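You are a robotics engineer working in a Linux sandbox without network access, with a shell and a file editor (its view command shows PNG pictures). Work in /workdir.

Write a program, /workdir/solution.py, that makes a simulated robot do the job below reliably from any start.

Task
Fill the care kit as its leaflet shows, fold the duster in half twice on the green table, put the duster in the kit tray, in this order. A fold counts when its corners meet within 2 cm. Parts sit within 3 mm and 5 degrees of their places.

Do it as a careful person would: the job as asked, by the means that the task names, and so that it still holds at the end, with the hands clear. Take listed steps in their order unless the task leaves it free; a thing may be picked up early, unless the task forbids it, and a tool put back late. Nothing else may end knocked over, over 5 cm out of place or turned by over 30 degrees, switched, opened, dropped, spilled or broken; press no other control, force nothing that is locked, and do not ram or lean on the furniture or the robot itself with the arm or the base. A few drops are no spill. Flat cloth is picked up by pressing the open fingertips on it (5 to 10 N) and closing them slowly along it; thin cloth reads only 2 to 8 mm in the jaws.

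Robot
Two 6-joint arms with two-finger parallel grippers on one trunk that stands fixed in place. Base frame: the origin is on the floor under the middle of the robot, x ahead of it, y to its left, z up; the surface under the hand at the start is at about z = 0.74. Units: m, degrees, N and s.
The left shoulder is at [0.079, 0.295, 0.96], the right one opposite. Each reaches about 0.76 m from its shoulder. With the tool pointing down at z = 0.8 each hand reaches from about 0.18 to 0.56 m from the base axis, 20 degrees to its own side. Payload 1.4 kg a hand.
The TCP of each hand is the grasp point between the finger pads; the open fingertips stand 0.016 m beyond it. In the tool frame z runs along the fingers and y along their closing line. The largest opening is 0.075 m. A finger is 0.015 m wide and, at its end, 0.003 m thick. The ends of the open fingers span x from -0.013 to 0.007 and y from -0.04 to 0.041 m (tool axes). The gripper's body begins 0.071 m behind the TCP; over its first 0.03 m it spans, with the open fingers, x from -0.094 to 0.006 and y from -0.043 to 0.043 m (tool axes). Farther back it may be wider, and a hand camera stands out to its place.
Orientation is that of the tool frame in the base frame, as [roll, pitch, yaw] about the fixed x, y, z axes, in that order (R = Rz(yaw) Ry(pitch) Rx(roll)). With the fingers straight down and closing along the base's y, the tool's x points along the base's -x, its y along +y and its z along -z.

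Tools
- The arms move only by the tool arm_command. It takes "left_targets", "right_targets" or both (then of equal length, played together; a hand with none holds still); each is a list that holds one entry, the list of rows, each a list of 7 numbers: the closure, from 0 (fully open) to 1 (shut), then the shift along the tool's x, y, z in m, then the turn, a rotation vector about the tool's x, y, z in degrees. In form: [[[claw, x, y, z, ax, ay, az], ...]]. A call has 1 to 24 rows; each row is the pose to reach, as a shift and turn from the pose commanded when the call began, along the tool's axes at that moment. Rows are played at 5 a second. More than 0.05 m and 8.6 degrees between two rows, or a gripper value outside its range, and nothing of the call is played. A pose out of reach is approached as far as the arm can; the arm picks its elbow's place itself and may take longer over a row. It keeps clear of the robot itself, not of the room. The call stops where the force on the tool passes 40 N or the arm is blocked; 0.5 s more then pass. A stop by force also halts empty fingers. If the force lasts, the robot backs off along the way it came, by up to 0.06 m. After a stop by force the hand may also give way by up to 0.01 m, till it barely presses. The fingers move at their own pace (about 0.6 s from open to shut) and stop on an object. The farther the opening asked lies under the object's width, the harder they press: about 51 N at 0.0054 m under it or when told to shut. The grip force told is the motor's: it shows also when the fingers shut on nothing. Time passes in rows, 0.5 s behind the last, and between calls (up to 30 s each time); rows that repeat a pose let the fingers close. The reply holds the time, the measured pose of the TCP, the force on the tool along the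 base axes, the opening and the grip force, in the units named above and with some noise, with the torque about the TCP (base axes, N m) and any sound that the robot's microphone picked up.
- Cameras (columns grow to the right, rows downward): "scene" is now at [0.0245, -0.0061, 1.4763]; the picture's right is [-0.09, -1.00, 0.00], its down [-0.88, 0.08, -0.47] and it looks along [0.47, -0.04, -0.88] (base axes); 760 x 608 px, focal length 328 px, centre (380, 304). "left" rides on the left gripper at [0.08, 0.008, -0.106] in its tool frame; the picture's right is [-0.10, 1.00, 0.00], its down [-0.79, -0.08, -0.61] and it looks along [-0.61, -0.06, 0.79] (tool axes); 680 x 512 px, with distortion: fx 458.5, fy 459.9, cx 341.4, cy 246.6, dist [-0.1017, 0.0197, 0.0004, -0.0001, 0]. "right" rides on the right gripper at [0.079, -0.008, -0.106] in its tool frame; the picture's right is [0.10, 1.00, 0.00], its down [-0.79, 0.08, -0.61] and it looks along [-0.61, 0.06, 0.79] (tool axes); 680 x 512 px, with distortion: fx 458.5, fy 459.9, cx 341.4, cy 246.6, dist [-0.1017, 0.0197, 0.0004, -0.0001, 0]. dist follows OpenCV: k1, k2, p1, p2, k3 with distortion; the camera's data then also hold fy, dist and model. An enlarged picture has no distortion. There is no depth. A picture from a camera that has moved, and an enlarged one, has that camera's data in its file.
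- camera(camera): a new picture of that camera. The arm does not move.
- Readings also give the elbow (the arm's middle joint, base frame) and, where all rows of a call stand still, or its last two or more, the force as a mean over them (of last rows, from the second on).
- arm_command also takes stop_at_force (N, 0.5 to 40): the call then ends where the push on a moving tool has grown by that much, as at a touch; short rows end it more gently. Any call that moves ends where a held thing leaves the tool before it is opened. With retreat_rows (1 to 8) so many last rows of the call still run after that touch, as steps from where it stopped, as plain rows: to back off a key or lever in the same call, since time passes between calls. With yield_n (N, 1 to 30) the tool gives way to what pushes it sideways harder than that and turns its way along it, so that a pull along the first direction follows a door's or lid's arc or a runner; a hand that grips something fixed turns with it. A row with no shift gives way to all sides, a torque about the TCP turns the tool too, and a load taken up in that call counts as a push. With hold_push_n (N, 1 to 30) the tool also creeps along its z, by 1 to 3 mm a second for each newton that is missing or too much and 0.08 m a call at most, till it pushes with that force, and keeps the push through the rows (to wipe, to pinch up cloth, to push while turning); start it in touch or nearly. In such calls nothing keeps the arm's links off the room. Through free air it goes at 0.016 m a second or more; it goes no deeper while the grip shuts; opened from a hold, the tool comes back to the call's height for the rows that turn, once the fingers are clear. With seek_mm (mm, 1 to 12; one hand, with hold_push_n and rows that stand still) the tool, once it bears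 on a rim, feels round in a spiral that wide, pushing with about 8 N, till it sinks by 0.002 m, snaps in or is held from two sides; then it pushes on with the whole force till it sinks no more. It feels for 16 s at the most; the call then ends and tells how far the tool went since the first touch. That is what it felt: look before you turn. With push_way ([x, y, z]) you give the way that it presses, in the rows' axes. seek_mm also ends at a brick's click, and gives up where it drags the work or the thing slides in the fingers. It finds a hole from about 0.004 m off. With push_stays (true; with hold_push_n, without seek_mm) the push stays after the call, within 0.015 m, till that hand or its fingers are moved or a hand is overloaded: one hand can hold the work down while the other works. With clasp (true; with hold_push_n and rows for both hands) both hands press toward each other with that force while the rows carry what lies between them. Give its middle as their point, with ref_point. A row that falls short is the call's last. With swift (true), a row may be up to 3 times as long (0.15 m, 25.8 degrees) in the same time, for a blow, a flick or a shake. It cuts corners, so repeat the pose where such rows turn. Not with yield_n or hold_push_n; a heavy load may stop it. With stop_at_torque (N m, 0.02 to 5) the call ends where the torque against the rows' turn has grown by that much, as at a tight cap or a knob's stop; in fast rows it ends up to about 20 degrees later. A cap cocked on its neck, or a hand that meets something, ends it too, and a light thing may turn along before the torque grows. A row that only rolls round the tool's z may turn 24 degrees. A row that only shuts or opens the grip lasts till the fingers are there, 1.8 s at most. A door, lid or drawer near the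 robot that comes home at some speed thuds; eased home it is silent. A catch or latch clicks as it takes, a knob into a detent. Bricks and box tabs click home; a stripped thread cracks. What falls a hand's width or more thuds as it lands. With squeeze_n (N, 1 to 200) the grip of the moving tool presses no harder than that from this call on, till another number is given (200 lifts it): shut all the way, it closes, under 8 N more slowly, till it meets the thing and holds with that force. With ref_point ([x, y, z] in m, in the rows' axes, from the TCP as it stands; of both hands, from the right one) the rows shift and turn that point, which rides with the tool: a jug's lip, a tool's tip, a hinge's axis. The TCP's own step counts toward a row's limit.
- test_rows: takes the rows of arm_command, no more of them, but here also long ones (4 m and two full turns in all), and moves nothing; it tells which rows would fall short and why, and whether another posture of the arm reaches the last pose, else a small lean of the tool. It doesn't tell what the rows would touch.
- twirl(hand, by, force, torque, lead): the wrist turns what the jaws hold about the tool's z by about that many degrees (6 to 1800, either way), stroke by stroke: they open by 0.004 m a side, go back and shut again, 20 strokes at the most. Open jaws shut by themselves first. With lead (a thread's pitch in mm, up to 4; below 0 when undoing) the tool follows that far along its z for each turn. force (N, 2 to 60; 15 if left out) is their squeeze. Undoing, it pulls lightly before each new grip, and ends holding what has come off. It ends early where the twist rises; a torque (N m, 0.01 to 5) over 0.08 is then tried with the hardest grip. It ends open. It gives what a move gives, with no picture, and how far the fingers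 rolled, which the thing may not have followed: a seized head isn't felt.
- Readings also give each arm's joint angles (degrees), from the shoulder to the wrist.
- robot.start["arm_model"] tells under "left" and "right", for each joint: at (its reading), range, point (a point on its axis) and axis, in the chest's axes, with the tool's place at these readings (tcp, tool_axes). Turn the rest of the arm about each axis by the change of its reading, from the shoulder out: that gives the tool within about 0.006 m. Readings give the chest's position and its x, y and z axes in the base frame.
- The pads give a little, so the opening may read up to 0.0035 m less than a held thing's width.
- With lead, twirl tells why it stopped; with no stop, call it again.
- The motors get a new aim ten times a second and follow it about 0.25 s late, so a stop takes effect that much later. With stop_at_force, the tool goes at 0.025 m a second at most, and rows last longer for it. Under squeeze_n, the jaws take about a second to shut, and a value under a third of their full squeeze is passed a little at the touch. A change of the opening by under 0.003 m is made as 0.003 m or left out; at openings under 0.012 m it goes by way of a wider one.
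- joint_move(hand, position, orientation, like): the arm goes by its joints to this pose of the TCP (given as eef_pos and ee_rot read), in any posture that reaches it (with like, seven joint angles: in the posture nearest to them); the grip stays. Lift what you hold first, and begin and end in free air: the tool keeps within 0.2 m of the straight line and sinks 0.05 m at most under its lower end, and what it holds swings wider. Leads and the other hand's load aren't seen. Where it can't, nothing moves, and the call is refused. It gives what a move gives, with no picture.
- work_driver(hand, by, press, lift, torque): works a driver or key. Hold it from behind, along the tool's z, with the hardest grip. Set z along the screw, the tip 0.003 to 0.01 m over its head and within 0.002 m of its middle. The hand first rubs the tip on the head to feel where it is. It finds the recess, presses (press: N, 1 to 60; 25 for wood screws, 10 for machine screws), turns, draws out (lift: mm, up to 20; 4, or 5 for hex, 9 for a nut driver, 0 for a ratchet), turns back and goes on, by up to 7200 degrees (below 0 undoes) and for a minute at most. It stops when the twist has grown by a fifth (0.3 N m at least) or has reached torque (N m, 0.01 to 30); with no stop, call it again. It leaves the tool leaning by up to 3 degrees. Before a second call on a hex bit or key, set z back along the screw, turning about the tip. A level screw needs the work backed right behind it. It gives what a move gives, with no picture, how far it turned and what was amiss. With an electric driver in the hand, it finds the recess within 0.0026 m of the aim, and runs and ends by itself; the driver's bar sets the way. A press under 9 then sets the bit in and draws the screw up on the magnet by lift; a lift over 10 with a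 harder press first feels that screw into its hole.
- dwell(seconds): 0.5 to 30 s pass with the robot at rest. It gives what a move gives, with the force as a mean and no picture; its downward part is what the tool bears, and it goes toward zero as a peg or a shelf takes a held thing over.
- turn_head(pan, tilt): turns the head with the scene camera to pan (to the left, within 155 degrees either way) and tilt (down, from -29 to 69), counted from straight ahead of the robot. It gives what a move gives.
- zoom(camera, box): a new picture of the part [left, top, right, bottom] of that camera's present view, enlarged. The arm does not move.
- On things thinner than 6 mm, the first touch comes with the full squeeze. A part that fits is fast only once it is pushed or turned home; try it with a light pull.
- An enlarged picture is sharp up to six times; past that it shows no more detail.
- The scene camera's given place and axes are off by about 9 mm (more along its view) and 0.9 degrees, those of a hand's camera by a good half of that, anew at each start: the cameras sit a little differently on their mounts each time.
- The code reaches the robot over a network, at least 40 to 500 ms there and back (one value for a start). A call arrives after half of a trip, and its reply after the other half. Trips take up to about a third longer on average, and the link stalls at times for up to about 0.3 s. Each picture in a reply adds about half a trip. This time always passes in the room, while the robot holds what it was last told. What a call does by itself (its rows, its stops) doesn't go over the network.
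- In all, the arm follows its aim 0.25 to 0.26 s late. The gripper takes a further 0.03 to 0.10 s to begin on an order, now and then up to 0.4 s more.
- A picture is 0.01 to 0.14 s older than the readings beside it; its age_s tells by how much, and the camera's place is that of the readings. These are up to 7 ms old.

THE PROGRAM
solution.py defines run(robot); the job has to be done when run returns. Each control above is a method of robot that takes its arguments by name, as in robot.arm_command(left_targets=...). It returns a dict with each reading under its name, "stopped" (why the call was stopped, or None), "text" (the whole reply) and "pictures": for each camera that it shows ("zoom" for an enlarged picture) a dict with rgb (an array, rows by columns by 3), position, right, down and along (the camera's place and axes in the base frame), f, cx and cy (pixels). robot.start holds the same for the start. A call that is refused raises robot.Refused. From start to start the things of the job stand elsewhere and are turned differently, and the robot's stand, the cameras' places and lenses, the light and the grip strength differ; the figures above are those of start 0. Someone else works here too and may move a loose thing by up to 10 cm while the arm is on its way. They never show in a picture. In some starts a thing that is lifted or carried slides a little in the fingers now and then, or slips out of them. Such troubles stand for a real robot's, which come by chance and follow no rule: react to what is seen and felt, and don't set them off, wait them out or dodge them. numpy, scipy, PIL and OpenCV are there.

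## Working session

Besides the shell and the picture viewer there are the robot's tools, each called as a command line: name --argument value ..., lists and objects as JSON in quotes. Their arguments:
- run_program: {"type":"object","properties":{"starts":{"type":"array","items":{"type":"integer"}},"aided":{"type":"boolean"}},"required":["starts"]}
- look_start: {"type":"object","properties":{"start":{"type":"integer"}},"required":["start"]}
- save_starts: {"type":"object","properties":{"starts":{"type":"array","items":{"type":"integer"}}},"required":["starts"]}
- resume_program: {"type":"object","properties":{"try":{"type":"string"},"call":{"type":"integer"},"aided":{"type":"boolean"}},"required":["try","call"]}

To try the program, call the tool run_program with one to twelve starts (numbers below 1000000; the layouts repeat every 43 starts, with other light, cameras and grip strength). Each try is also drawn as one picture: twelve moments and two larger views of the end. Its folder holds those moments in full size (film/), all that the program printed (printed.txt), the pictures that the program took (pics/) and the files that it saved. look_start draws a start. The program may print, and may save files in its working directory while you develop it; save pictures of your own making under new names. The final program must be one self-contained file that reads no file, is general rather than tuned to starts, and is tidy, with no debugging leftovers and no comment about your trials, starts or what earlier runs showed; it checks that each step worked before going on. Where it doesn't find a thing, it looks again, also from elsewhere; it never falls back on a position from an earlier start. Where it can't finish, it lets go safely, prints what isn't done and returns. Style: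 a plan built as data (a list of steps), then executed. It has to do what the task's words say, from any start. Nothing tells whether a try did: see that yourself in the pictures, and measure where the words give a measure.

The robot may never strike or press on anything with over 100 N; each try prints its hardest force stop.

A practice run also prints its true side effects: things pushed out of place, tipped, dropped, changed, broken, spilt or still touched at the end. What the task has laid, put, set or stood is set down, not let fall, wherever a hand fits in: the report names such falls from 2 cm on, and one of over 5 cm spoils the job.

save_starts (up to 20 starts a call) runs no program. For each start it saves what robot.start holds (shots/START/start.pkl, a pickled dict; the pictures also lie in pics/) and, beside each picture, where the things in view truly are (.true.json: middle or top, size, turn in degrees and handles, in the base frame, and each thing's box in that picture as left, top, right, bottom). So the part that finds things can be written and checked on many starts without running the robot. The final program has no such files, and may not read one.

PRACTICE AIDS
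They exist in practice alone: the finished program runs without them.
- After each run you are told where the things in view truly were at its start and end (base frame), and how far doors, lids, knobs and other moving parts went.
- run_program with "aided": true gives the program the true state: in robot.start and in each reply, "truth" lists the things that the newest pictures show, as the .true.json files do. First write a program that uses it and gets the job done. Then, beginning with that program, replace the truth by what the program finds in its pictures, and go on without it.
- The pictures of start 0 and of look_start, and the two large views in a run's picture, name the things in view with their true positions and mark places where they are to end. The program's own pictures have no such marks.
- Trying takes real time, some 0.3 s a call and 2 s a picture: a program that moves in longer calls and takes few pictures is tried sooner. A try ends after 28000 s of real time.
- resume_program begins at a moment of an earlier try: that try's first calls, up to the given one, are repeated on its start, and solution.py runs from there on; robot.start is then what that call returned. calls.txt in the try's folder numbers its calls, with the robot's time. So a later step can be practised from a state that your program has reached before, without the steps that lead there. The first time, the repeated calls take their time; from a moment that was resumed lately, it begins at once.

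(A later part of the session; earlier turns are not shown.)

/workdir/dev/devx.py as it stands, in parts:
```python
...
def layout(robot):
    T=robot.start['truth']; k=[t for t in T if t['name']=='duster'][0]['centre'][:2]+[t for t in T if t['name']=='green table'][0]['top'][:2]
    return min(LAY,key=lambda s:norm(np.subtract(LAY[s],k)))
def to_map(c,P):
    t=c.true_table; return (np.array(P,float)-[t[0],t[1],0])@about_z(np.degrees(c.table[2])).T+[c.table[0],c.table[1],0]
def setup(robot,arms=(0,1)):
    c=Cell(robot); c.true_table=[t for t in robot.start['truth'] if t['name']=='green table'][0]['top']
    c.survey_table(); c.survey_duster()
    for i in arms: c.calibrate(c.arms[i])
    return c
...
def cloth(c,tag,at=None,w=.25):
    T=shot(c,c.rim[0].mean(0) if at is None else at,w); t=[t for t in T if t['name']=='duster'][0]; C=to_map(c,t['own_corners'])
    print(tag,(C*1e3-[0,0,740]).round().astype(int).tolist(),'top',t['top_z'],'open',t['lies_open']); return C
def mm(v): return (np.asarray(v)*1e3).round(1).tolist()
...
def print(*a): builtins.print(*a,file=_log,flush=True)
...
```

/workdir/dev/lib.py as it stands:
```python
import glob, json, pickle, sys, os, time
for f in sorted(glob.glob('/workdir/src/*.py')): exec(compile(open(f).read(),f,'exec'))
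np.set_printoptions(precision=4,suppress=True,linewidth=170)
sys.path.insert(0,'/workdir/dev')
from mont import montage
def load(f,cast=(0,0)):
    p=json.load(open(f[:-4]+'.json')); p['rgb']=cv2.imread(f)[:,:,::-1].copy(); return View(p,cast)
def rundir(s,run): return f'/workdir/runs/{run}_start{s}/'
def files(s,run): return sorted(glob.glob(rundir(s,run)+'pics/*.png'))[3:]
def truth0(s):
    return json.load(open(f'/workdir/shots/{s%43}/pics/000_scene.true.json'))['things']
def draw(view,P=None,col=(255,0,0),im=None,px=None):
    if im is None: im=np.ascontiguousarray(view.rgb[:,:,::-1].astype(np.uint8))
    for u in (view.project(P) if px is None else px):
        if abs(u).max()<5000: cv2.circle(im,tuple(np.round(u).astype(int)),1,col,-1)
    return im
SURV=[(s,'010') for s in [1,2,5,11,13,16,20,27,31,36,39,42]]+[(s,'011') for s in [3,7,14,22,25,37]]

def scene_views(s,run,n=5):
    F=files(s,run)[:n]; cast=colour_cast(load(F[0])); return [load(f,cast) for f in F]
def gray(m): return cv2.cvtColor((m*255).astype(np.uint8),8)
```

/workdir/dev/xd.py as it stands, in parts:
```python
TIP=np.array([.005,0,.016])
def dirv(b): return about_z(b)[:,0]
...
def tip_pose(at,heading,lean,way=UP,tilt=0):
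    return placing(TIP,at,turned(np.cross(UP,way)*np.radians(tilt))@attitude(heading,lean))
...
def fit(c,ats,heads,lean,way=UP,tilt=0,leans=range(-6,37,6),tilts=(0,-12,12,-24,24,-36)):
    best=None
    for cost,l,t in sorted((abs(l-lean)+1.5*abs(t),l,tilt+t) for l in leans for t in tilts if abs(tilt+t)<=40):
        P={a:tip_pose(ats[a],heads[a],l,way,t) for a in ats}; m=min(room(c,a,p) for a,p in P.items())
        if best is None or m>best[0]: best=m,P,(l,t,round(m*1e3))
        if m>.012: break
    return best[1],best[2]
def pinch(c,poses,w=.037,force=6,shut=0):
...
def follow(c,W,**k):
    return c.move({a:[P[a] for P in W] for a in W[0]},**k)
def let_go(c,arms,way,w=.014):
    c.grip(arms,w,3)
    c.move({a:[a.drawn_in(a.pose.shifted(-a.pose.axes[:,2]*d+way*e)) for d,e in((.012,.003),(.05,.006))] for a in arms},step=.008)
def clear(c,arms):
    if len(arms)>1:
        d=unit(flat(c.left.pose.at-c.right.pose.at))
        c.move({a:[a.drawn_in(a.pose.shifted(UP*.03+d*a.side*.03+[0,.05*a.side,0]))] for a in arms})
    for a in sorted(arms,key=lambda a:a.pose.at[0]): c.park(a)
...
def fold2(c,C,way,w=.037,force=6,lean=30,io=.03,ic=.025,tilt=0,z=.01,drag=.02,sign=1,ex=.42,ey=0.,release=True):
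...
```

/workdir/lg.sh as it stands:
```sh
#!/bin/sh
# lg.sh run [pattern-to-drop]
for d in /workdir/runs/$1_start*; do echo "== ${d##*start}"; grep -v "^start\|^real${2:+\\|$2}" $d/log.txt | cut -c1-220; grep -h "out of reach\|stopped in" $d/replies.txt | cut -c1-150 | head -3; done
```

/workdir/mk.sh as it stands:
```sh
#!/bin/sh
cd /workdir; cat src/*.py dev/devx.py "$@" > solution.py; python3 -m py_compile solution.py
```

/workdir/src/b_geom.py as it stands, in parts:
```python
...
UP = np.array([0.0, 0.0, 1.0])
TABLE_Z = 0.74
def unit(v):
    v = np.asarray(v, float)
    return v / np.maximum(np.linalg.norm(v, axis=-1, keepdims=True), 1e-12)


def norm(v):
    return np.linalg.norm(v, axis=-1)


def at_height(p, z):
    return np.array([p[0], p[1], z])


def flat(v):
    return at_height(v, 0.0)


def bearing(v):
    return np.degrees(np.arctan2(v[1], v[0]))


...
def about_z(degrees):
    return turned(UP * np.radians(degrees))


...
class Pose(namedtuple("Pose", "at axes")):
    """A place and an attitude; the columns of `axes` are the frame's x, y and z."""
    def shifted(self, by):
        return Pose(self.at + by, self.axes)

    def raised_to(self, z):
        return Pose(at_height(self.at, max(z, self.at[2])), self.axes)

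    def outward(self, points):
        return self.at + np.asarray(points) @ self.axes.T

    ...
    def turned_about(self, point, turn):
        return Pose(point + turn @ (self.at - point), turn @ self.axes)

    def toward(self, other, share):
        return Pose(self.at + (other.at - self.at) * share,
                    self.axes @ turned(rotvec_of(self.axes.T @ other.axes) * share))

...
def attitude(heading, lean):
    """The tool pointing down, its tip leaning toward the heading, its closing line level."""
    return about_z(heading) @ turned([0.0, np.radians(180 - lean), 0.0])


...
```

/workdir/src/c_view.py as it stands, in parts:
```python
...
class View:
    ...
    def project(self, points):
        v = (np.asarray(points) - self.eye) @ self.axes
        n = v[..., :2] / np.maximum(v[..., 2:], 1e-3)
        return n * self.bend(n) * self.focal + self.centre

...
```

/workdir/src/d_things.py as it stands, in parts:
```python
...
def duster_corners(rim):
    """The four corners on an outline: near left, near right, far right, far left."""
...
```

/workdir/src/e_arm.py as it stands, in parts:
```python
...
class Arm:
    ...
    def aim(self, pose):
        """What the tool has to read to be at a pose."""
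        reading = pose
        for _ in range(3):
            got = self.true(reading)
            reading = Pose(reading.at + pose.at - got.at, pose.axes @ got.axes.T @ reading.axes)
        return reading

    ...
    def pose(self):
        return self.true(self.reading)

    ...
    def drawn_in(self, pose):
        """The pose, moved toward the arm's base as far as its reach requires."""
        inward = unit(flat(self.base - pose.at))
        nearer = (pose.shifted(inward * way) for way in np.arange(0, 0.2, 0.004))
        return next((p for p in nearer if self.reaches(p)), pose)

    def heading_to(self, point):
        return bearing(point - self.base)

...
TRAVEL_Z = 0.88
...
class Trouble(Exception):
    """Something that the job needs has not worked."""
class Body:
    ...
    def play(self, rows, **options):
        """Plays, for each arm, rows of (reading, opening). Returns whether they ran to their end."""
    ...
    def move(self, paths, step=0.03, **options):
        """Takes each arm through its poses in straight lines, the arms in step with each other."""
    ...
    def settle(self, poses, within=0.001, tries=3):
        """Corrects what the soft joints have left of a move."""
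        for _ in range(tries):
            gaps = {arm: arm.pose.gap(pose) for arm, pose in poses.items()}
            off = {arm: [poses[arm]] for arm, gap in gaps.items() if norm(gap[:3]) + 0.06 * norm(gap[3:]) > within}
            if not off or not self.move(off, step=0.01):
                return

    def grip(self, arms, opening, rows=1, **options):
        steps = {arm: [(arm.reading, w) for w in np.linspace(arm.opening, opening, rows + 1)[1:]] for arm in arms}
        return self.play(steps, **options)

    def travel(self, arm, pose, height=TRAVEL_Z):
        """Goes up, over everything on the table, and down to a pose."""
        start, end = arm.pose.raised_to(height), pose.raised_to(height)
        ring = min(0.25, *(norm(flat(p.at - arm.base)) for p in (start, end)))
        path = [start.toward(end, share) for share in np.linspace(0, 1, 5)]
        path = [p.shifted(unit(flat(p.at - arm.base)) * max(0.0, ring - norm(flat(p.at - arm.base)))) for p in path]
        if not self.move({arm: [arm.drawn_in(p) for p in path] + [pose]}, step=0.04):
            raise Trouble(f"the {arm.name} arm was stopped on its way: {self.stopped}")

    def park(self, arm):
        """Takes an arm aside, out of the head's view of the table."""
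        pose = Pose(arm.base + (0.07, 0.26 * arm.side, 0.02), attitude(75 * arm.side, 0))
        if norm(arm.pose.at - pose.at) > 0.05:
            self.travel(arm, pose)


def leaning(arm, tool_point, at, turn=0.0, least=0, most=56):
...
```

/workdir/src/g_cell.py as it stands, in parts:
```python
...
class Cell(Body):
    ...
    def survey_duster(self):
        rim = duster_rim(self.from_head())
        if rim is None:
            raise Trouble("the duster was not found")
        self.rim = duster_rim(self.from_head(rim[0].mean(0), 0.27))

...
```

View /workdir/pics/m.png

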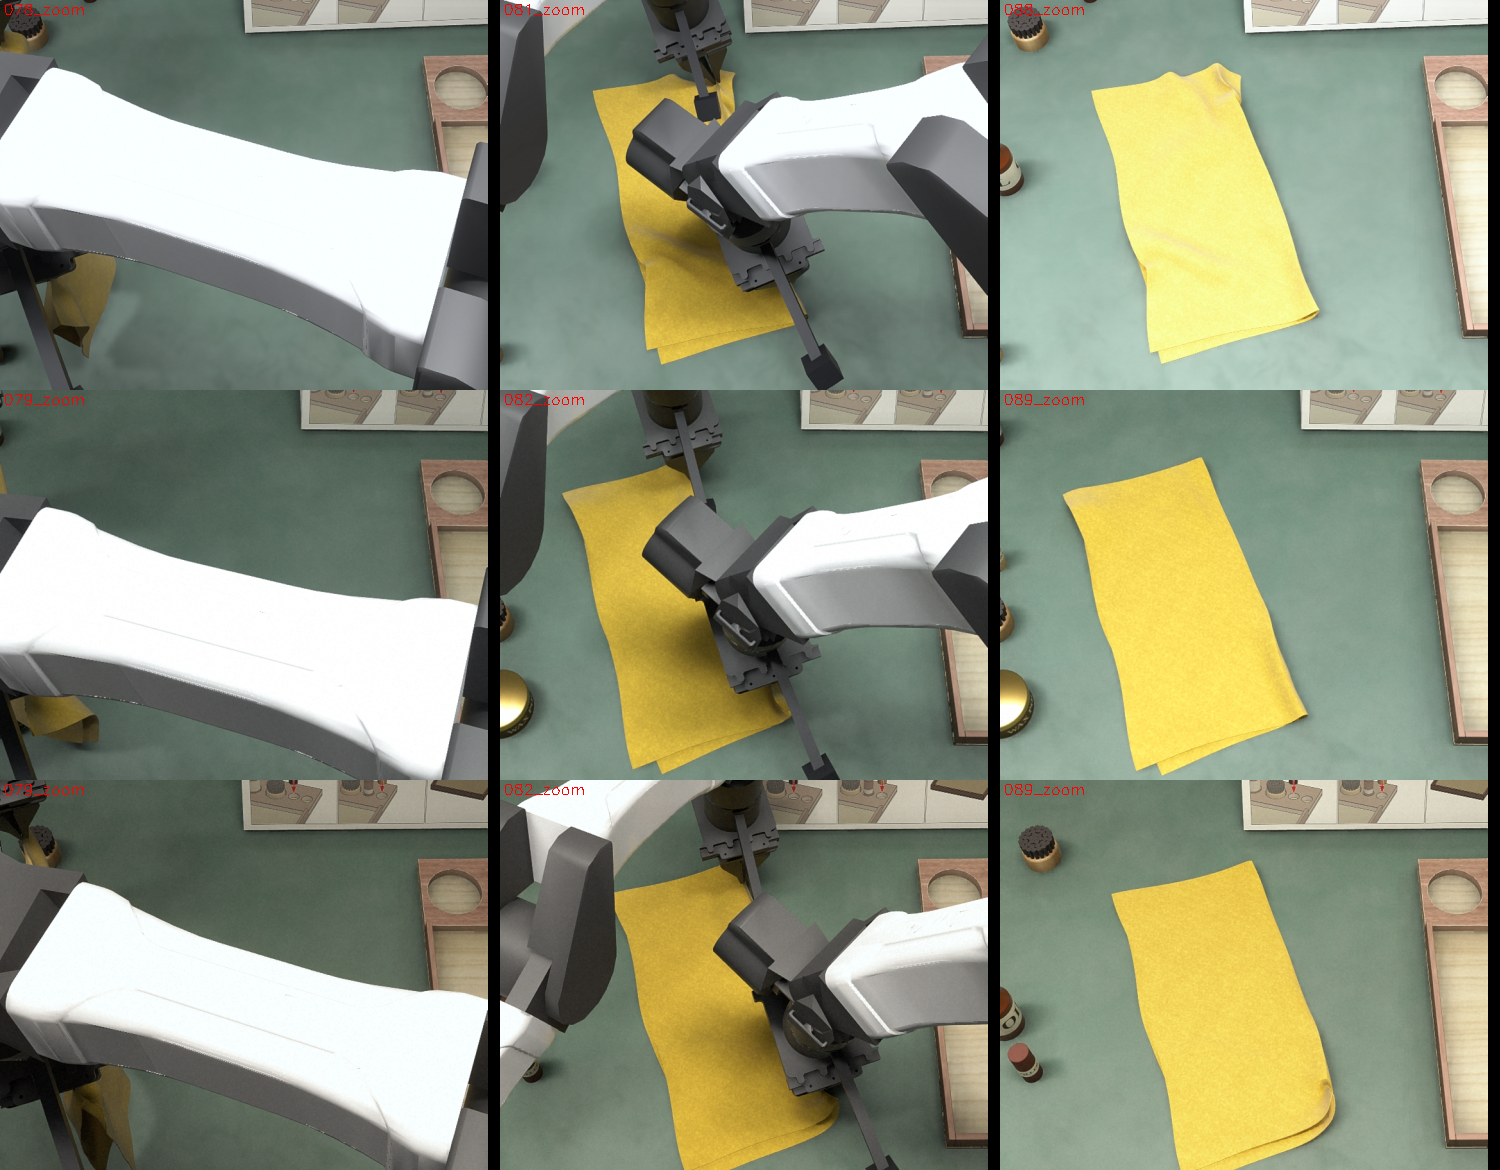

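```bash
cd /workdir; for s in 0 20 26 27 7 8; do grep "^f1 up\|GAPS" runs/017_start$s/log.txt | paste - - | cut -c1-150; done
python3 - <<'E'
s=open('/workdir/src/e_arm.py').read()
old=s[s.index("    def travel("):s.index("    def park(")]
new='''    def travel(self, arm, pose, height=TRAVEL_Z):
        """Goes up, over everything on the table, and down to a pose. The wrist never rolls round by its back."""
        start, end = arm.pose.raised_to(height), pose.raised_to(height)
        ring = min(0.25, *(norm(flat(p.at - arm.base)) for p in (start, end)))
        swings = [arm.heading_to(p.at) for p in (start, end)]
        rolls = [(bearing(np.cross(p.axes[:, 1], UP)) - swing + 180) % 360 - 180 for p, swing in zip((start, end), swings)]
        upright = [Pose(p.at, about_z(-swing - roll) @ p.axes) for p, swing, roll in zip((start, end), swings, rolls)]
        path = []
        for share in np.linspace(0, 1, 5):
            at, axes = upright[0].toward(upright[1], share)
            at = at + unit(flat(at - arm.base)) * max(0.0, ring - norm(flat(at - arm.base)))
            path.append(arm.drawn_in(Pose(at, about_z(arm.heading_to(at) + np.interp(share, (0, 1), rolls)) @ axes)))
        if not self.move({arm: path + [pose]}, step=0.04):
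            raise Trouble(f"the {arm.name} arm was stopped on its way: {self.stopped}")

'''
open('/workdir/src/e_arm.py','w').write(s.replace(old,new))
E
python3 - <<'E'
exec(open('/workdir/dev/lib.py').read())
print(bearing(np.cross(attitude(40,20)[:,1],UP)))
E
cat >> dev/xd.py <<'E'
def facing1(c,inset=.03,tilt=0,z=.008,drag=.02,lean=12,sign=1,pull=0,x=.41):
    C=cloth(c,'start'); mid={c.left:(C[0]+C[3])/2,c.right:(C[1]+C[2])/2}; ey=unit(flat(mid[c.left]-mid[c.right])); M=at_height(C.mean(0),TABLE_Z)
    half=norm(mid[c.left]-mid[c.right])/2-inset; a0=bearing(-ey); way=np.array([sign,0,0.])
    end=np.array([max(x,c.table[0]-.308+.1)+.08*sign,max(0,c.table[1]+.035),TABLE_Z+z]); top=end-way*(.17+drag)+UP*(.175-z)
    track=[(M,a0,0),(M+UP*.03,a0,0)]+[((M+UP*.175)*(1-k)+top*k,a0+(-90-a0)*j,0) for k,j in((.3,0),(1,1))]+[((top+end-way*drag)/2,-90,tilt/2),(end-way*drag+UP*drag*.3,-90,tilt),(end,-90,tilt)]
    W=[];I=[]
    for i,(m,h,t) in enumerate(track):
        P,info=fit(c,{a:m-dirv(h)*(half+pull*(i>1))*a.side for a in c.arms},{c.left:h,c.right:h+180},lean,dirv(h+90)*sign,t,leans=(lean,),**({'tilts':(0,)} if i<2 else {})); W.append(P); I.append(info[1:])
    print(' plan',I); pinch(c,W[0]); follow(c,W[1:4],step=.02); C=cloth(c,'f1 up'); print(' hang',mm(C[0]-C[3]),mm(C[1]-C[2]))
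    follow(c,W[4:],step=.012); C=cloth(c,'f1 laid'); print(' laid',mm(C[0]-C[3])[:2],mm(C[1]-C[2])[:2]); let_go(c,c.arms,way); clear(c,c.arms)
    C=cloth(c,'fold1'); print('GAPS',mm(C[0]-C[3])[:2],mm(C[1]-C[2])[:2]); return C,way
def truth_cloth(c,at):
    m=c.head.project(at); T=c.robot.zoom(camera='scene',box=[int(v) for v in np.r_[m-(120,96),m+(120,96)]])['truth']; t=[t for t in T if t['name']=='duster'][0]
    return to_map(c,t['own_corners'])
E
cat > dev/x10.py <<'E'
def experiment(robot):
    s=layout(robot); c=setup(robot)
    kw,w,lean={0:(dict(tilt=30),0,12),8:(dict(tilt=30,sign=-1),.05,12),30:(dict(pull=.004),0,30),26:(dict(tilt=20,drag=.05),.05,0),2:(dict(pull=-.004),.075,28),28:(dict(tilt=38,sign=-1,lean=0,inset=.02),0,0)}[s]
    C,way=facing1(c,**kw); a=c.right; c.grip([a],w); M=at_height(C.mean(0),TABLE_Z)+way*.07
    p=tip_pose(M,0,lean); c.travel(a,p.shifted(UP*.02)); pw=(a.reading.axes.T@-UP).tolist()
    for f in (1,3,7,14,25):
        out=[]
        for d in ((0,1,0),(0,-1,0),-way,way):
            d=np.array(d,float); c.move({a:[p.shifted(UP*.007)]},step=.01); c.settle({a:p.shifted(UP*.007)},tries=1)
            c.grip([a],w,7,hold_push_n=f,push_way=pw); q=a.pose
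            c.move({a:[q.shifted(d*.014)]},step=.002,hold_push_n=f,push_way=pw); moved=(a.pose.at-q.at)@d
            c.move({a:[a.pose.shifted(UP*.015)]},step=.01); D=truth_cloth(c,M); e=(D-C)@d*1e3; C=D
            out.append('%d:top %d/%d bot %d/%d'%(round(moved*1e3),*np.round(e[[0,1,3,2]])))
        print('F',f,'z',mm(q.outward(TIP)[2]-.74),' | '.join(out))
    cloth(c,'end')
E
./mk.sh dev/xd.py dev/x10.py
```

```text
f1 up [[217, 179, 30], [223, -144, 29], [226, -147, 28], [228, 162, 33]] top 0.93 open 0.1	GAPS [-14.1, 5.8] [-5.0, 0.9]
f1 up [[223, 157, 29], [237, -164, 27], [251, -170, 27], [233, 139, 32]] top 0.928 open 0.1	GAPS [-13.0, 9.1] [-5.0, 2.0]
f1 up [[478, 170, 63], [461, -151, 26], [479, -161, 26], [509, 152, 49]] top 0.927 open 0.14	GAPS [-41.1, 10.6] [-6.1, 13.9]
f1 up [[497, 172, 25], [514, -149, 17], [521, -152, 17], [510, 152, 28]] top 0.924 open 0.09	GAPS [-18.0, 1.6] [-3.1, 2.9]
f1 up [[218, 157, 27], [229, -166, 27], [232, -170, 26], [231, 141, 31]] top 0.927 open 0.09	GAPS [-10.2, 8.8] [-2.0, 2.0]
f1 up [[464, 169, 27], [462, -154, 30], [481, -158, 32], [465, 163, 35]] top 0.931 open 0.08	GAPS [8.0, 4.0] [0.0, 4.0]
40.0
```

run_program --starts '[0,8,2,28,30,26]' --aided true

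```text
start 0: the program ran to its end; ended at 271 s after 196 calls; force stops 0; side effects: duster is still touched; picture: runs/021_start0/film.png
truly, at the start (base frame, m): polish tin middle [0.356, 0.335, 0.755], turned 120.0 degrees; oil bottle middle [0.445, 0.283, 0.779], turned 68.0 degrees; buffing brush middle [0.637, 0.288, 0.759], turned 42.0 degrees; filler stick middle [0.701, 0.227, 0.765], turned -64.0 degrees; filler stick middle [0.264, 0.264, 0.765], turned -78.0 degrees; duster middle [0.423, 0.032, 0.74], its own corners [[0.253, 0.196, 0.741], [0.262, -0.128, 0.741], [0.585, -0.125, 0.741], [0.576, 0.198, 0.741]], 100% lying open; green table top [0.535, -0.02, 0.74], turned -90.0 degrees; kit tray top [0.389, -0.286, 0.745], turned -90.0 degrees; kit tray middle [0.43, -0.286, 0.753], turned -90.0 degrees
truly, at the end (base frame, m): polish tin middle [0.356, 0.335, 0.755], turned 120.0 degrees; oil bottle middle [0.445, 0.283, 0.779], turned 68.0 degrees; buffing brush middle [0.637, 0.288, 0.759], turned 42.0 degrees; filler stick middle [0.701, 0.227, 0.765], turned -64.0 degrees; filler stick middle [0.264, 0.264, 0.765], turned -78.0 degrees; duster middle [0.42, 0.018, 0.741], its own corners [[0.346, 0.188, 0.742], [0.338, -0.136, 0.741], [0.344, -0.142, 0.741], [0.356, 0.181, 0.741]], 52% lying open; green table top [0.535, -0.02, 0.74], turned -90.0 degrees; kit tray middle [0.43, -0.286, 0.753], turned -90.0 degrees; care kit leaflet middle [0.737, -0.172, 0.873], turned -89.0 degrees

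start 8: the program ran to its end; ended at 302 s after 196 calls; force stops 0; side effects: duster is still touched; picture: runs/021_start8/film.png
truly, at the start (base frame, m): polish tin middle [0.301, 0.248, 0.755], turned 179.0 degrees; oil bottle middle [0.621, 0.328, 0.779], turned 78.0 degrees; buffing brush middle [0.386, 0.275, 0.759], turned 40.0 degrees; filler stick middle [0.478, 0.333, 0.765], turned -32.0 degrees; filler stick middle [0.456, 0.285, 0.765], turned -167.0 degrees; duster middle [0.434, 0.024, 0.74], its own corners [[0.269, 0.193, 0.741], [0.268, -0.131, 0.741], [0.591, -0.137, 0.741], [0.592, 0.186, 0.741]], 100% lying open; green table top [0.535, -0.02, 0.74], turned -90.0 degrees; kit tray top [0.389, -0.286, 0.745], turned -90.0 degrees; kit tray middle [0.43, -0.286, 0.753], turned -90.0 degrees
truly, at the end (base frame, m): polish tin middle [0.301, 0.248, 0.755], turned 179.0 degrees; oil bottle middle [0.621, 0.328, 0.779], turned 78.0 degrees; buffing brush middle [0.386, 0.275, 0.759], turned 40.0 degrees; filler stick middle [0.478, 0.333, 0.765], turned -32.0 degrees; filler stick middle [0.456, 0.285, 0.765], turned -167.0 degrees; duster middle [0.409, 0.021, 0.742], its own corners [[0.487, 0.189, 0.741], [0.486, -0.135, 0.741], [0.487, -0.138, 0.742], [0.48, 0.184, 0.742]], 53% lying open; green table top [0.535, -0.02, 0.74], turned -90.0 degrees; kit tray top [0.389, -0.286, 0.745], turned -90.0 degrees; kit tray middle [0.43, -0.286, 0.753], turned -90.0 degrees; care kit leaflet middle [0.736, -0.244, 0.873], turned -90.0 degrees

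start 2: the program ran to its end; ended at 289 s after 197 calls; force stops 0; side effects: duster is still touched; picture: runs/021_start2/film.png
truly, at the start (base frame, m): polish tin middle [0.441, 0.38, 0.755], turned 18.0 degrees; oil bottle middle [0.636, 0.302, 0.779], turned -23.0 degrees; buffing brush middle [0.573, 0.366, 0.759], turned -178.0 degrees; filler stick middle [0.32, 0.346, 0.765], turned -75.0 degrees; filler stick middle [0.449, 0.474, 0.765], turned 100.0 degrees; duster middle [0.413, 0.119, 0.74], its own corners [[0.24, 0.28, 0.741], [0.255, -0.043, 0.741], [0.578, -0.035, 0.741], [0.563, 0.288, 0.741]], 100% lying open; green table top [0.535, 0.08, 0.74], turned -90.0 degrees; kit tray top [0.389, -0.186, 0.745], turned -90.0 degrees; kit tray middle [0.43, -0.186, 0.753], turned -90.0 degrees
truly, at the end (base frame, m): polish tin middle [0.441, 0.38, 0.755], turned 18.0 degrees; oil bottle middle [0.636, 0.302, 0.779], turned -23.0 degrees; buffing brush middle [0.573, 0.366, 0.759], turned -178.0 degrees; filler stick middle [0.32, 0.346, 0.765], turned -75.0 degrees; filler stick middle [0.449, 0.474, 0.765], turned 100.0 degrees; duster middle [0.48, 0.118, 0.742], its own corners [[0.375, 0.27, 0.741], [0.42, -0.044, 0.741], [0.423, -0.046, 0.741], [0.39, 0.268, 0.741]], 52% lying open; green table top [0.535, 0.08, 0.74], turned -90.0 degrees; kit tray top [0.389, -0.186, 0.745], turned -90.0 degrees; kit tray middle [0.43, -0.186, 0.753], turned -90.0 degrees; care kit leaflet middle [0.742, -0.122, 0.873], turned -89.0 degrees

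start 28: the program ran to its end; ended at 277 s after 194 calls; force stops 0; side effects: duster is still touched; picture: runs/021_start28/film.png
truly, at the start (base frame, m): polish tin middle [0.632, 0.287, 0.755], turned 166.0 degrees; oil bottle middle [0.336, 0.251, 0.779], turned -75.0 degrees; buffing brush middle [0.282, 0.401, 0.759], turned -177.0 degrees; filler stick middle [0.551, 0.331, 0.765], turned 133.0 degrees; filler stick middle [0.334, 0.373, 0.765], turned -18.0 degrees; duster middle [0.435, 0.049, 0.74], its own corners [[0.238, 0.181, 0.741], [0.303, -0.136, 0.741], [0.621, -0.077, 0.741], [0.556, 0.239, 0.741]], 100% lying open; green table top [0.535, -0.02, 0.74], turned -90.0 degrees; kit tray top [0.389, -0.286, 0.745], turned -90.0 degrees; kit tray middle [0.43, -0.286, 0.753], turned -90.0 degrees
truly, at the end (base frame, m): polish tin middle [0.632, 0.287, 0.755], turned 166.0 degrees; oil bottle middle [0.336, 0.251, 0.779], turned -75.0 degrees; buffing brush middle [0.282, 0.401, 0.759], turned -177.0 degrees; filler stick middle [0.551, 0.331, 0.765], turned 133.0 degrees; filler stick middle [0.334, 0.373, 0.765], turned -18.0 degrees; duster middle [0.378, 0.01, 0.742], its own corners [[0.455, 0.177, 0.741], [0.456, -0.144, 0.741], [0.457, -0.149, 0.742], [0.452, 0.171, 0.742]], 53% lying open; green table top [0.535, -0.02, 0.74], turned -90.0 degrees; kit tray top [0.389, -0.286, 0.745], turned -90.0 degrees; kit tray middle [0.43, -0.286, 0.753], turned -90.0 degrees; care kit leaflet middle [0.734, -0.212, 0.873], turned -90.0 degrees

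start 30: the program ran to its end; ended at 308 s after 196 calls; force stops 0; side effects: duster is still touched; picture: runs/021_start30/film.png
truly, at the start (base frame, m): polish tin middle [0.379, 0.441, 0.755], turned -51.0 degrees; oil bottle middle [0.397, 0.304, 0.779], turned 178.0 degrees; buffing brush middle [0.605, 0.307, 0.759], turned 144.0 degrees; filler stick middle [0.347, 0.27, 0.765], turned -53.0 degrees; filler stick middle [0.492, 0.451, 0.765], turned -105.0 degrees; duster middle [0.452, 0.068, 0.74], its own corners [[0.27, 0.22, 0.741], [0.301, -0.102, 0.741], [0.623, -0.078, 0.741], [0.592, 0.244, 0.741]], 100% lying open; green table top [0.535, 0.03, 0.74], turned -90.0 degrees; kit tray top [0.389, -0.236, 0.745], turned -90.0 degrees; kit tray middle [0.43, -0.236, 0.753], turned -90.0 degrees
truly, at the end (base frame, m): polish tin middle [0.379, 0.441, 0.755], turned -51.0 degrees; oil bottle middle [0.397, 0.304, 0.779], turned 178.0 degrees; buffing brush middle [0.605, 0.307, 0.759], turned 144.0 degrees; filler stick middle [0.347, 0.27, 0.765], turned -53.0 degrees; filler stick middle [0.492, 0.451, 0.765], turned -105.0 degrees; duster middle [0.499, 0.082, 0.742], its own corners [[0.409, 0.242, 0.741], [0.419, -0.07, 0.741], [0.427, -0.074, 0.741], [0.423, 0.237, 0.741]], 52% lying open; green table top [0.535, 0.03, 0.74], turned -90.0 degrees; kit tray top [0.389, -0.236, 0.745], turned -90.0 degrees; kit tray middle [0.43, -0.236, 0.753], turned -90.0 degrees; care kit leaflet middle [0.737, -0.131, 0.873], turned -90.0 degrees

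start 26: the program ran to its end; ended at 349 s after 197 calls; force stops 0; side effects: duster is still touched; picture: runs/021_start26/film.png
truly, at the start (base frame, m): polish tin middle [0.307, 0.231, 0.755], turned -177.0 degrees; oil bottle middle [0.482, 0.204, 0.779], turned -85.0 degrees; buffing brush middle [0.605, 0.262, 0.759], turned 98.0 degrees; filler stick middle [0.368, 0.268, 0.765], turned -46.0 degrees; filler stick middle [0.535, 0.211, 0.765], turned -162.0 degrees; duster middle [0.427, -0.013, 0.74], its own corners [[0.267, 0.161, 0.741], [0.256, -0.162, 0.741], [0.579, -0.18, 0.741], [0.59, 0.143, 0.741]], 100% lying open; green table top [0.535, -0.07, 0.74], turned -90.0 degrees; kit tray top [0.389, -0.336, 0.745], turned -90.0 degrees; kit tray middle [0.43, -0.336, 0.753], turned -90.0 degrees
truly, at the end (base frame, m): polish tin middle [0.307, 0.231, 0.755], turned -177.0 degrees; oil bottle middle [0.482, 0.204, 0.779], turned -85.0 degrees; buffing brush middle [0.605, 0.262, 0.759], turned 98.0 degrees; filler stick middle [0.368, 0.268, 0.765], turned -46.0 degrees; filler stick middle [0.535, 0.211, 0.765], turned -162.0 degrees; duster middle [0.396, 0.01, 0.741], its own corners [[0.316, 0.178, 0.742], [0.318, -0.146, 0.741], [0.322, -0.15, 0.741], [0.327, 0.173, 0.741]], 53% lying open; green table top [0.535, -0.07, 0.74], turned -90.0 degrees; kit tray top [0.389, -0.336, 0.745], turned -90.0 degrees; kit tray middle [0.43, -0.336, 0.753], turned -90.0 degrees; care kit leaflet middle [0.733, -0.242, 0.873], turned -85.0 degrees
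```

```bash
cd /workdir; ./lg.sh 021 'f1 \|f2 \|pinched\|^fold\|^end'
```

```text
== 0
 plan [(0, 85), (0, 100), (0, 47), (0, 55), (15.0, 38), (6, 61), (6, 43)]
 pressed [[-1.3, 0.2, 0.6], [-1.0, -0.1, -2.0]] w [0.0018, 0.0018]
 hang [-8.2, 12.9, -4.0] [-11.1, 4.8, 2.0]
 laid [-9.2, 9.8] [-4.1, 4.9]
GAPS [-9.2, 9.8] [-5.1, 4.9]
F 1 z 3.2 14:top 0/1 bot 0/1 | 13:top 0/0 bot 0/0 | 11:top 3/2 bot 2/2 | 14:top 1/0 bot 0/0
F 3 z -0.7 11:top 8/10 bot 9/10 | 6:top 4/4 bot 3/4 | 7:top 4/4 bot 3/4 | 11:top 3/3 bot 3/2
F 7 z -1.8 8:top 5/5 bot 5/5 | 3:top 0/3 bot 0/3 | 3:top 2/3 bot 2/2 | 7:top 1/1 bot 1/0
F 14 z -3.0 3:top 1/1 bot 1/1 | 2:top 3/5 bot 3/5 | 3:top 4/4 bot 4/4 | 3:top 1/1 bot 1/1
F 25 z -5.0 3:top 0/0 bot 0/0 | 3:top -4/-1 bot -4/-1 | 3:top 0/1 bot 0/0 | 3:top -3/-3 bot -3/-3
== 2
 plan [(0, 79), (0, 79), (0, 42), (0, 46), (0.0, 78), (0, 44), (0, 28)]
 pressed [[-0.4, -0.1, 0.3], [-0.8, 0.2, -0.4]] w [0.0015, 0.0015]
 hang [-10.0, 21.0, -3.0] [-17.0, 2.0, 1.0]
 laid [-12.0, 8.0] [-32.0, 1.0]
GAPS [-12.0, 8.0] [-34.0, 1.0]
F 1 z 2.1 14:top 11/14 bot 11/12 | 9:top 9/9 bot 7/8 | 5:top 3/2 bot 3/0 | 16:top 4/12 bot 4/11
F 3 z 0.6 13:top 11/10 bot 10/9 | 7:top 9/10 bot 8/8 | 5:top 2/1 bot 3/0 | 14:top 10/8 bot 10/8
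F 7 z -0.2 14:top 13/11 bot 13/10 | 5:top 10/10 bot 9/7 | 4:top 3/2 bot 3/2 | 15:top 8/20 bot 8/-3
F 14 z -1.3 14:top 15/11 bot 14/9 | 4:top 28/24 bot 25/22 | 4:top 2/2 bot 2/2 | 15:top 14/9 bot 14/9
F 25 z -3.7 14:top 9/8 bot 9/8 | 5:top 18/19 bot 17/18 | 4:top -7/1 bot -7/1 | 14:top 5/8 bot 5/8
== 26
 plan [(0, 85), (0, 89), (0, 43), (0, 56), (10.0, 59), (20, 18), (8, 33)]
 pressed [[-0.2, -0.3, -1.2], [-1.0, -0.2, -1.2]] w [0.0016, 0.0016]
 hang [-3.2, 15.0, -4.0] [-7.0, 1.9, 0.0]
 laid [-10.1, 6.9] [-4.0, 3.0]
GAPS [-10.1, 5.9] [-4.0, 3.0]
F 1 z 4.3 13:top 5/4 bot 4/4 | 13:top 6/4 bot 5/4 | 11:top 6/3 bot 6/3 | 15:top 0/0 bot 0/0
F 3 z 0.1 12:top 8/10 bot 8/10 | 10:top 5/6 bot 5/6 | 9:top 8/7 bot 8/6 | 8:top 2/3 bot 1/2
F 7 z -1.1 10:top 9/5 bot 9/6 | 5:top 5/5 bot 5/5 | 7:top 4/5 bot 5/6 | 3:top 0/0 bot 1/0
F 14 z -1.9 8:top 6/5 bot 6/6 | 3:top 4/3 bot 4/4 | 3:top 4/4 bot 4/3 | 3:top 1/2 bot 1/1
F 25 z -3.7 6:top 6/3 bot 6/4 | 4:top 0/0 bot 0/1 | 4:top 1/4 bot 1/4 | 3:top -3/-2 bot -3/-2
== 28
 plan [(0, 60), (0, 56), (12, 42), (12, 25), (19.0, 107), (38, 42), (38, 36)]
 pressed [[1.0, 0.4, 0.9], [-0.2, -0.6, -1.7]] w [0.0018, 0.0017]
 hang [-13.0, 7.0, -6.0] [-11.0, 7.0, -2.0]
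 laid [4.0, 5.0] [-1.0, 5.0]
GAPS [4.0, 5.0] [-1.0, 5.0]
F 1 z 5.8 14:top 0/0 bot 0/0 | 14:top 0/0 bot 0/0 | 14:top 0/0 bot 0/0 | 14:top 0/0 bot 0/0
F 3 z -0.1 10:top 5/8 bot 5/8 | 7:top 5/5 bot 6/5 | 9:top 2/2 bot 3/2 | 9:top 4/2 bot 4/2
F 7 z -1.5 8:top 3/3 bot 4/3 | 4:top 2/2 bot 3/2 | 5:top 0/0 bot 0/0 | 9:top 6/5 bot 6/5
F 14 z -2.7 4:top 1/2 bot 1/1 | 3:top 3/5 bot 4/5 | 4:top 0/0 bot 0/0 | 5:top 2/1 bot 2/1
F 25 z -4.1 3:top 0/1 bot 0/1 | 4:top 0/0 bot 0/0 | 3:top 0/-4 bot 1/-4 | 4:top 0/0 bot 1/0
left hand out of reach, approached as far as the arm can: row 8 (row 8: the arm would meet the other arm; short by 0.007 m and 0.0 degrees)
== 30
 plan [(0, 65), (0, 62), (0, 29), (0, 54), (0.0, 74), (0, 56), (0, 39)]
 pressed [[0.6, -0.4, 2.6], [-0.5, -0.3, -1.5]] w [0.0017, 0.0019]
 hang [-4.1, 15.0, -5.0] [-10.0, 0.9, 0.0]
 laid [-9.1, 8.9] [-9.0, 2.9]
GAPS [-10.1, 9.9] [-9.0, 2.9]
F 1 z 4.1 14:top 4/6 bot 5/5 | 10:top 4/2 bot 4/3 | 7:top 1/2 bot 1/1 | 15:top 3/3 bot 3/3
F 3 z -0.2 13:top 12/10 bot 11/11 | 6:top 7/7 bot 5/7 | 4:top 3/3 bot 2/2 | 16:top 8/8 bot 9/8
F 7 z -1.0 11:top 10/9 bot 10/8 | 4:top 4/4 bot 3/3 | 3:top 1/1 bot 1/1 | 16:top 9/10 bot 9/9
F 14 z -2.0 9:top 10/10 bot 9/9 | 2:top 2/4 bot 2/3 | 4:top 1/0 bot 1/1 | 16:top 6/10 bot 7/11
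F 25 z -4.3 10:top 8/9 bot 8/9 | 1:top 15/17 bot 14/16 | 4:top 4/-5 bot 4/-6 | 17:top 11/2 bot 11/1
== 8
 plan [(0, 85), (0, 85), (0, 19), (12, 31), (15.0, 108), (30, 55), (30, 46)]
 pressed [[-0.8, 0.4, 0.2], [-0.9, -0.2, -0.4]] w [0.0018, 0.0018]
 hang [-9.9, 16.1, -5.0] [-9.0, 6.0, 0.0]
 laid [8.0, 5.0] [-2.0, 3.0]
GAPS [8.0, 5.0] [-2.0, 3.0]
F 1 z 7.3 15:top 0/0 bot 0/0 | 13:top 1/0 bot 0/0 | 14:top 0/0 bot 1/0 | 15:top 0/0 bot 0/0
F 3 z 1.7 12:top 9/10 bot 9/10 | 7:top 6/5 bot 5/6 | 12:top 8/5 bot 8/6 | 5:top 2/1 bot 2/2
F 7 z -0.7 11:top 8/7 bot 9/7 | 5:top 4/5 bot 4/5 | 8:top 3/3 bot 4/2 | 3:top 1/2 bot 2/2
F 14 z -1.4 10:top 7/7 bot 8/7 | 3:top 4/6 bot 5/6 | 4:top 0/1 bot 0/0 | 4:top 3/6 bot 3/6
F 25 z -3.0 8:top 7/6 bot 7/5 | 4:top 0/1 bot 1/0 | 3:top 0/0 bot 1/0 | 4:top -2/-1 bot -1/-1
```

```bash
cd /workdir
python3 - <<'E'
s=open('dev/xd.py').read()
s=s.replace("end=np.array([max(x,c.table[0]-.308+.1)+.08*sign,max(0,c.table[1]+.035),TABLE_Z+z])","end=np.array([c.table[0]-.308+.19+.08*sign,max(0,c.table[1]+.045),TABLE_Z+z])")
s+='''
def spin(c,C,mode,force=3,w=.075,r=.10,rows=18):
    c.survey_duster(); K=duster_corners(c.rim); M=at_height(K.mean(0),TABLE_Z); h=bearing(K[3]+K[2]-K[0]-K[1]); turn=90-h
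    if mode=='one':
        a=c.right; c.grip([a],w); P={a:fit(c,{a:M},{a:h},6,tilts=(0,))[0][a]}
        path=lambda k:{a:P[a].turned_about(M,about_z(turn*k))}
    else:
        c.grip(c.arms,w); u=dirv(h+90)
        path=lambda k:{a:tip_pose(M+dirv(h+90+turn*k)*r*a.side,(h-90*a.side)*(1-k)+(-20 if a is c.left else 75)*k,20) for a in c.arms}; P=path(0)
    for a,p in P.items(): c.travel(a,p.shifted(UP*.03),height=.84)
    c.move({a:[p.shifted(UP*.006)] for a,p in P.items()},step=.01); pw=np.mean([a.reading.axes.T@-UP for a in P],0).tolist()
    c.grip(list(P),w,7,hold_push_n=force,push_way=pw); dz={a:(a.pose.outward(TIP)-P[a].outward(TIP))[2] for a in P}
    c.play({a:[(a.aim(path(k)[a].shifted(UP*dz[a])),w) for k in np.linspace(0,1,rows+1)[1:]] for a in P},hold_push_n=force,push_way=pw)
    print(' spun',c.stopped,mm(list(dz.values())),[mm(a.pose.outward(TIP)-path(1)[a].outward(TIP)) for a in P]); cloth(c,'spun')
    c.move({a:[a.pose.shifted(UP*.04)] for a in P},step=.01); clear(c,list(P))
    C=cloth(c,'turned'); print('GAPS',mm(C[0]-C[3])[:2],mm(C[1]-C[2])[:2],'angle',round(bearing(C[1]+C[2]-C[0]-C[3])),'len',mm(norm(C[1]-C[0]))); return C,np.array([0,-1.,0])
'''
open('dev/xd.py','w').write(s)
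E
cat > dev/x11.py <<'E'
def experiment(robot):
    s=layout(robot); c=setup(robot)
    k1,sp,k2={0:({},dict(mode='one'),dict()),8:(dict(inset=.02),dict(mode='one',force=2,rows=24),dict(w=.075)),30:(dict(lean=0),dict(mode='one',force=5),dict(force=3)),
      26:(dict(inset=.02,lean=20),dict(mode='two',w=0,rows=24),dict(force=10)),2:(dict(drag=.04),dict(mode='two',w=0,r=.12,rows=24),dict(w=.075,force=4)),28:(dict(inset=.02,lean=0),dict(mode='one',force=3,rows=24),dict(io=.022,ic=.02))}[s]
    C,way=facing1(c,tilt=36,sign=-1,**k1); C,way=spin(c,C,**sp); fold2(c,C,way,tilt=30,sign=-1,**k2)
E
./mk.sh dev/xd.py dev/x11.py
```

```text
(no output)
```

run_program --starts '[0,8,2,28,30,26]' --aided true

```text
start 0: the program ran to its end; ended at 211 s after 112 calls; force stops 0; side effects: none; picture: runs/022_start0/film.png
truly, at the start (base frame, m): polish tin middle [0.356, 0.335, 0.755], turned 120.0 degrees; oil bottle middle [0.445, 0.283, 0.779], turned 68.0 degrees; buffing brush middle [0.637, 0.288, 0.759], turned 42.0 degrees; filler stick middle [0.701, 0.227, 0.765], turned -64.0 degrees; filler stick middle [0.264, 0.264, 0.765], turned -78.0 degrees; duster middle [0.423, 0.032, 0.74], its own corners [[0.253, 0.196, 0.741], [0.262, -0.128, 0.741], [0.585, -0.125, 0.741], [0.576, 0.198, 0.741]], 100% lying open; green table top [0.535, -0.02, 0.74], turned -90.0 degrees; kit tray top [0.389, -0.286, 0.745], turned -90.0 degrees; kit tray middle [0.43, -0.286, 0.753], turned -90.0 degrees
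truly, at the end (base frame, m): polish tin middle [0.356, 0.335, 0.755], turned 120.0 degrees; oil bottle middle [0.445, 0.283, 0.779], turned 68.0 degrees; buffing brush middle [0.637, 0.288, 0.759], turned 42.0 degrees; filler stick middle [0.701, 0.227, 0.765], turned -64.0 degrees; filler stick middle [0.264, 0.264, 0.765], turned -78.0 degrees; duster middle [0.435, 0.031, 0.751], its own corners [[0.372, 0.172, 0.741], [0.587, 0.017, 0.741], [0.465, 0.113, 0.757], [0.489, 0.039, 0.751]], 30% lying open; green table top [0.535, -0.02, 0.74], turned -90.0 degrees; kit tray top [0.389, -0.286, 0.745], turned -90.0 degrees

start 8: the program ran to its end; ended at 223 s after 112 calls; force stops 0; side effects: none; picture: runs/022_start8/film.png
truly, at the start (base frame, m): polish tin middle [0.301, 0.248, 0.755], turned 179.0 degrees; oil bottle middle [0.621, 0.328, 0.779], turned 78.0 degrees; buffing brush middle [0.386, 0.275, 0.759], turned 40.0 degrees; filler stick middle [0.478, 0.333, 0.765], turned -32.0 degrees; filler stick middle [0.456, 0.285, 0.765], turned -167.0 degrees; duster middle [0.434, 0.024, 0.74], its own corners [[0.269, 0.193, 0.741], [0.268, -0.131, 0.741], [0.591, -0.137, 0.741], [0.592, 0.186, 0.741]], 100% lying open; green table top [0.535, -0.02, 0.74], turned -90.0 degrees; kit tray top [0.389, -0.286, 0.745], turned -90.0 degrees; kit tray middle [0.43, -0.286, 0.753], turned -90.0 degrees
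truly, at the end (base frame, m): polish tin middle [0.301, 0.248, 0.755], turned 179.0 degrees; oil bottle middle [0.621, 0.328, 0.779], turned 78.0 degrees; buffing brush middle [0.386, 0.275, 0.759], turned 40.0 degrees; filler stick middle [0.478, 0.333, 0.765], turned -32.0 degrees; filler stick middle [0.456, 0.285, 0.765], turned -167.0 degrees; duster middle [0.405, 0.013, 0.742], its own corners [[0.31, 0.163, 0.741], [0.576, -0.002, 0.741], [0.58, 0.004, 0.742], [0.313, 0.156, 0.742]], 52% lying open; green table top [0.535, -0.02, 0.74], turned -90.0 degrees; kit tray top [0.389, -0.286, 0.745], turned -90.0 degrees

start 2: the program ran to its end; ended at 252 s after 118 calls; force stops 0; side effects: none; picture: runs/022_start2/film.png
truly, at the start (base frame, m): polish tin middle [0.441, 0.38, 0.755], turned 18.0 degrees; oil bottle middle [0.636, 0.302, 0.779], turned -23.0 degrees; buffing brush middle [0.573, 0.366, 0.759], turned -178.0 degrees; filler stick middle [0.32, 0.346, 0.765], turned -75.0 degrees; filler stick middle [0.449, 0.474, 0.765], turned 100.0 degrees; duster middle [0.413, 0.119, 0.74], its own corners [[0.24, 0.28, 0.741], [0.255, -0.043, 0.741], [0.578, -0.035, 0.741], [0.563, 0.288, 0.741]], 100% lying open; green table top [0.535, 0.08, 0.74], turned -90.0 degrees; kit tray top [0.389, -0.186, 0.745], turned -90.0 degrees; kit tray middle [0.43, -0.186, 0.753], turned -90.0 degrees
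truly, at the end (base frame, m): polish tin middle [0.441, 0.38, 0.755], turned 18.0 degrees; oil bottle middle [0.636, 0.302, 0.779], turned -23.0 degrees; buffing brush middle [0.573, 0.366, 0.759], turned -178.0 degrees; filler stick middle [0.32, 0.346, 0.765], turned -75.0 degrees; filler stick middle [0.449, 0.474, 0.765], turned 100.0 degrees; duster middle [0.35, -0.003, 0.751], its own corners [[0.338, 0.157, 0.741], [0.445, -0.121, 0.746], [0.438, -0.145, 0.746], [0.387, 0.16, 0.741]], 45% lying open; green table top [0.535, 0.08, 0.74], turned -90.0 degrees; kit tray top [0.389, -0.186, 0.745], turned -90.0 degrees

start 28: the program ran to its end; ended at 212 s after 112 calls; force stops 0; side effects: none; picture: runs/022_start28/film.png
truly, at the start (base frame, m): polish tin middle [0.632, 0.287, 0.755], turned 166.0 degrees; oil bottle middle [0.336, 0.251, 0.779], turned -75.0 degrees; buffing brush middle [0.282, 0.401, 0.759], turned -177.0 degrees; filler stick middle [0.551, 0.331, 0.765], turned 133.0 degrees; filler stick middle [0.334, 0.373, 0.765], turned -18.0 degrees; duster middle [0.435, 0.049, 0.74], its own corners [[0.238, 0.181, 0.741], [0.303, -0.136, 0.741], [0.621, -0.077, 0.741], [0.556, 0.239, 0.741]], 100% lying open; green table top [0.535, -0.02, 0.74], turned -90.0 degrees; kit tray top [0.389, -0.286, 0.745], turned -90.0 degrees; kit tray middle [0.43, -0.286, 0.753], turned -90.0 degrees
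truly, at the end (base frame, m): polish tin middle [0.632, 0.287, 0.755], turned 166.0 degrees; oil bottle middle [0.336, 0.251, 0.779], turned -75.0 degrees; buffing brush middle [0.282, 0.401, 0.759], turned -177.0 degrees; filler stick middle [0.551, 0.331, 0.765], turned 133.0 degrees; filler stick middle [0.334, 0.373, 0.765], turned -18.0 degrees; duster middle [0.387, 0.012, 0.744], its own corners [[0.288, 0.163, 0.741], [0.543, -0.018, 0.741], [0.565, -0.03, 0.741], [0.318, 0.163, 0.741]], 51% lying open; green table top [0.535, -0.02, 0.74], turned -90.0 degrees; kit tray top [0.389, -0.286, 0.745], turned -90.0 degrees

start 30: the program ran to its end; ended at 230 s after 112 calls; force stops 0; side effects: none; picture: runs/022_start30/film.png
truly, at the start (base frame, m): polish tin middle [0.379, 0.441, 0.755], turned -51.0 degrees; oil bottle middle [0.397, 0.304, 0.779], turned 178.0 degrees; buffing brush middle [0.605, 0.307, 0.759], turned 144.0 degrees; filler stick middle [0.347, 0.27, 0.765], turned -53.0 degrees; filler stick middle [0.492, 0.451, 0.765], turned -105.0 degrees; duster middle [0.452, 0.068, 0.74], its own corners [[0.27, 0.22, 0.741], [0.301, -0.102, 0.741], [0.623, -0.078, 0.741], [0.592, 0.244, 0.741]], 100% lying open; green table top [0.535, 0.03, 0.74], turned -90.0 degrees; kit tray top [0.389, -0.236, 0.745], turned -90.0 degrees; kit tray middle [0.43, -0.236, 0.753], turned -90.0 degrees
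truly, at the end (base frame, m): polish tin middle [0.379, 0.441, 0.755], turned -51.0 degrees; oil bottle middle [0.397, 0.304, 0.779], turned 178.0 degrees; buffing brush middle [0.605, 0.307, 0.759], turned 144.0 degrees; filler stick middle [0.347, 0.27, 0.765], turned -53.0 degrees; filler stick middle [0.492, 0.451, 0.765], turned -105.0 degrees; duster middle [0.436, 0.063, 0.75], its own corners [[0.36, 0.194, 0.741], [0.574, 0.107, 0.741], [0.463, 0.129, 0.75], [0.487, 0.051, 0.753]], 31% lying open; green table top [0.535, 0.03, 0.74], turned -90.0 degrees; kit tray top [0.389, -0.236, 0.745], turned -90.0 degrees

start 26: the program ran to its end; ended at 271 s after 117 calls; force stops 0; side effects: none; picture: runs/022_start26/film.png
truly, at the start (base frame, m): polish tin middle [0.307, 0.231, 0.755], turned -177.0 degrees; oil bottle middle [0.482, 0.204, 0.779], turned -85.0 degrees; buffing brush middle [0.605, 0.262, 0.759], turned 98.0 degrees; filler stick middle [0.368, 0.268, 0.765], turned -46.0 degrees; filler stick middle [0.535, 0.211, 0.765], turned -162.0 degrees; duster middle [0.427, -0.013, 0.74], its own corners [[0.267, 0.161, 0.741], [0.256, -0.162, 0.741], [0.579, -0.18, 0.741], [0.59, 0.143, 0.741]], 100% lying open; green table top [0.535, -0.07, 0.74], turned -90.0 degrees; kit tray top [0.389, -0.336, 0.745], turned -90.0 degrees; kit tray middle [0.43, -0.336, 0.753], turned -90.0 degrees
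truly, at the end (base frame, m): polish tin middle [0.307, 0.231, 0.755], turned -177.0 degrees; oil bottle middle [0.482, 0.204, 0.779], turned -85.0 degrees; buffing brush middle [0.605, 0.262, 0.759], turned 98.0 degrees; filler stick middle [0.368, 0.268, 0.765], turned -46.0 degrees; filler stick middle [0.535, 0.211, 0.765], turned -162.0 degrees; duster middle [0.421, -0.041, 0.751], its own corners [[0.399, -0.045, 0.741], [0.514, -0.155, 0.745], [0.488, 0.059, 0.741], [0.459, 0.071, 0.741]], 33% lying open; green table top [0.535, -0.07, 0.74], turned -90.0 degrees; kit tray top [0.389, -0.336, 0.745], turned -90.0 degrees
```

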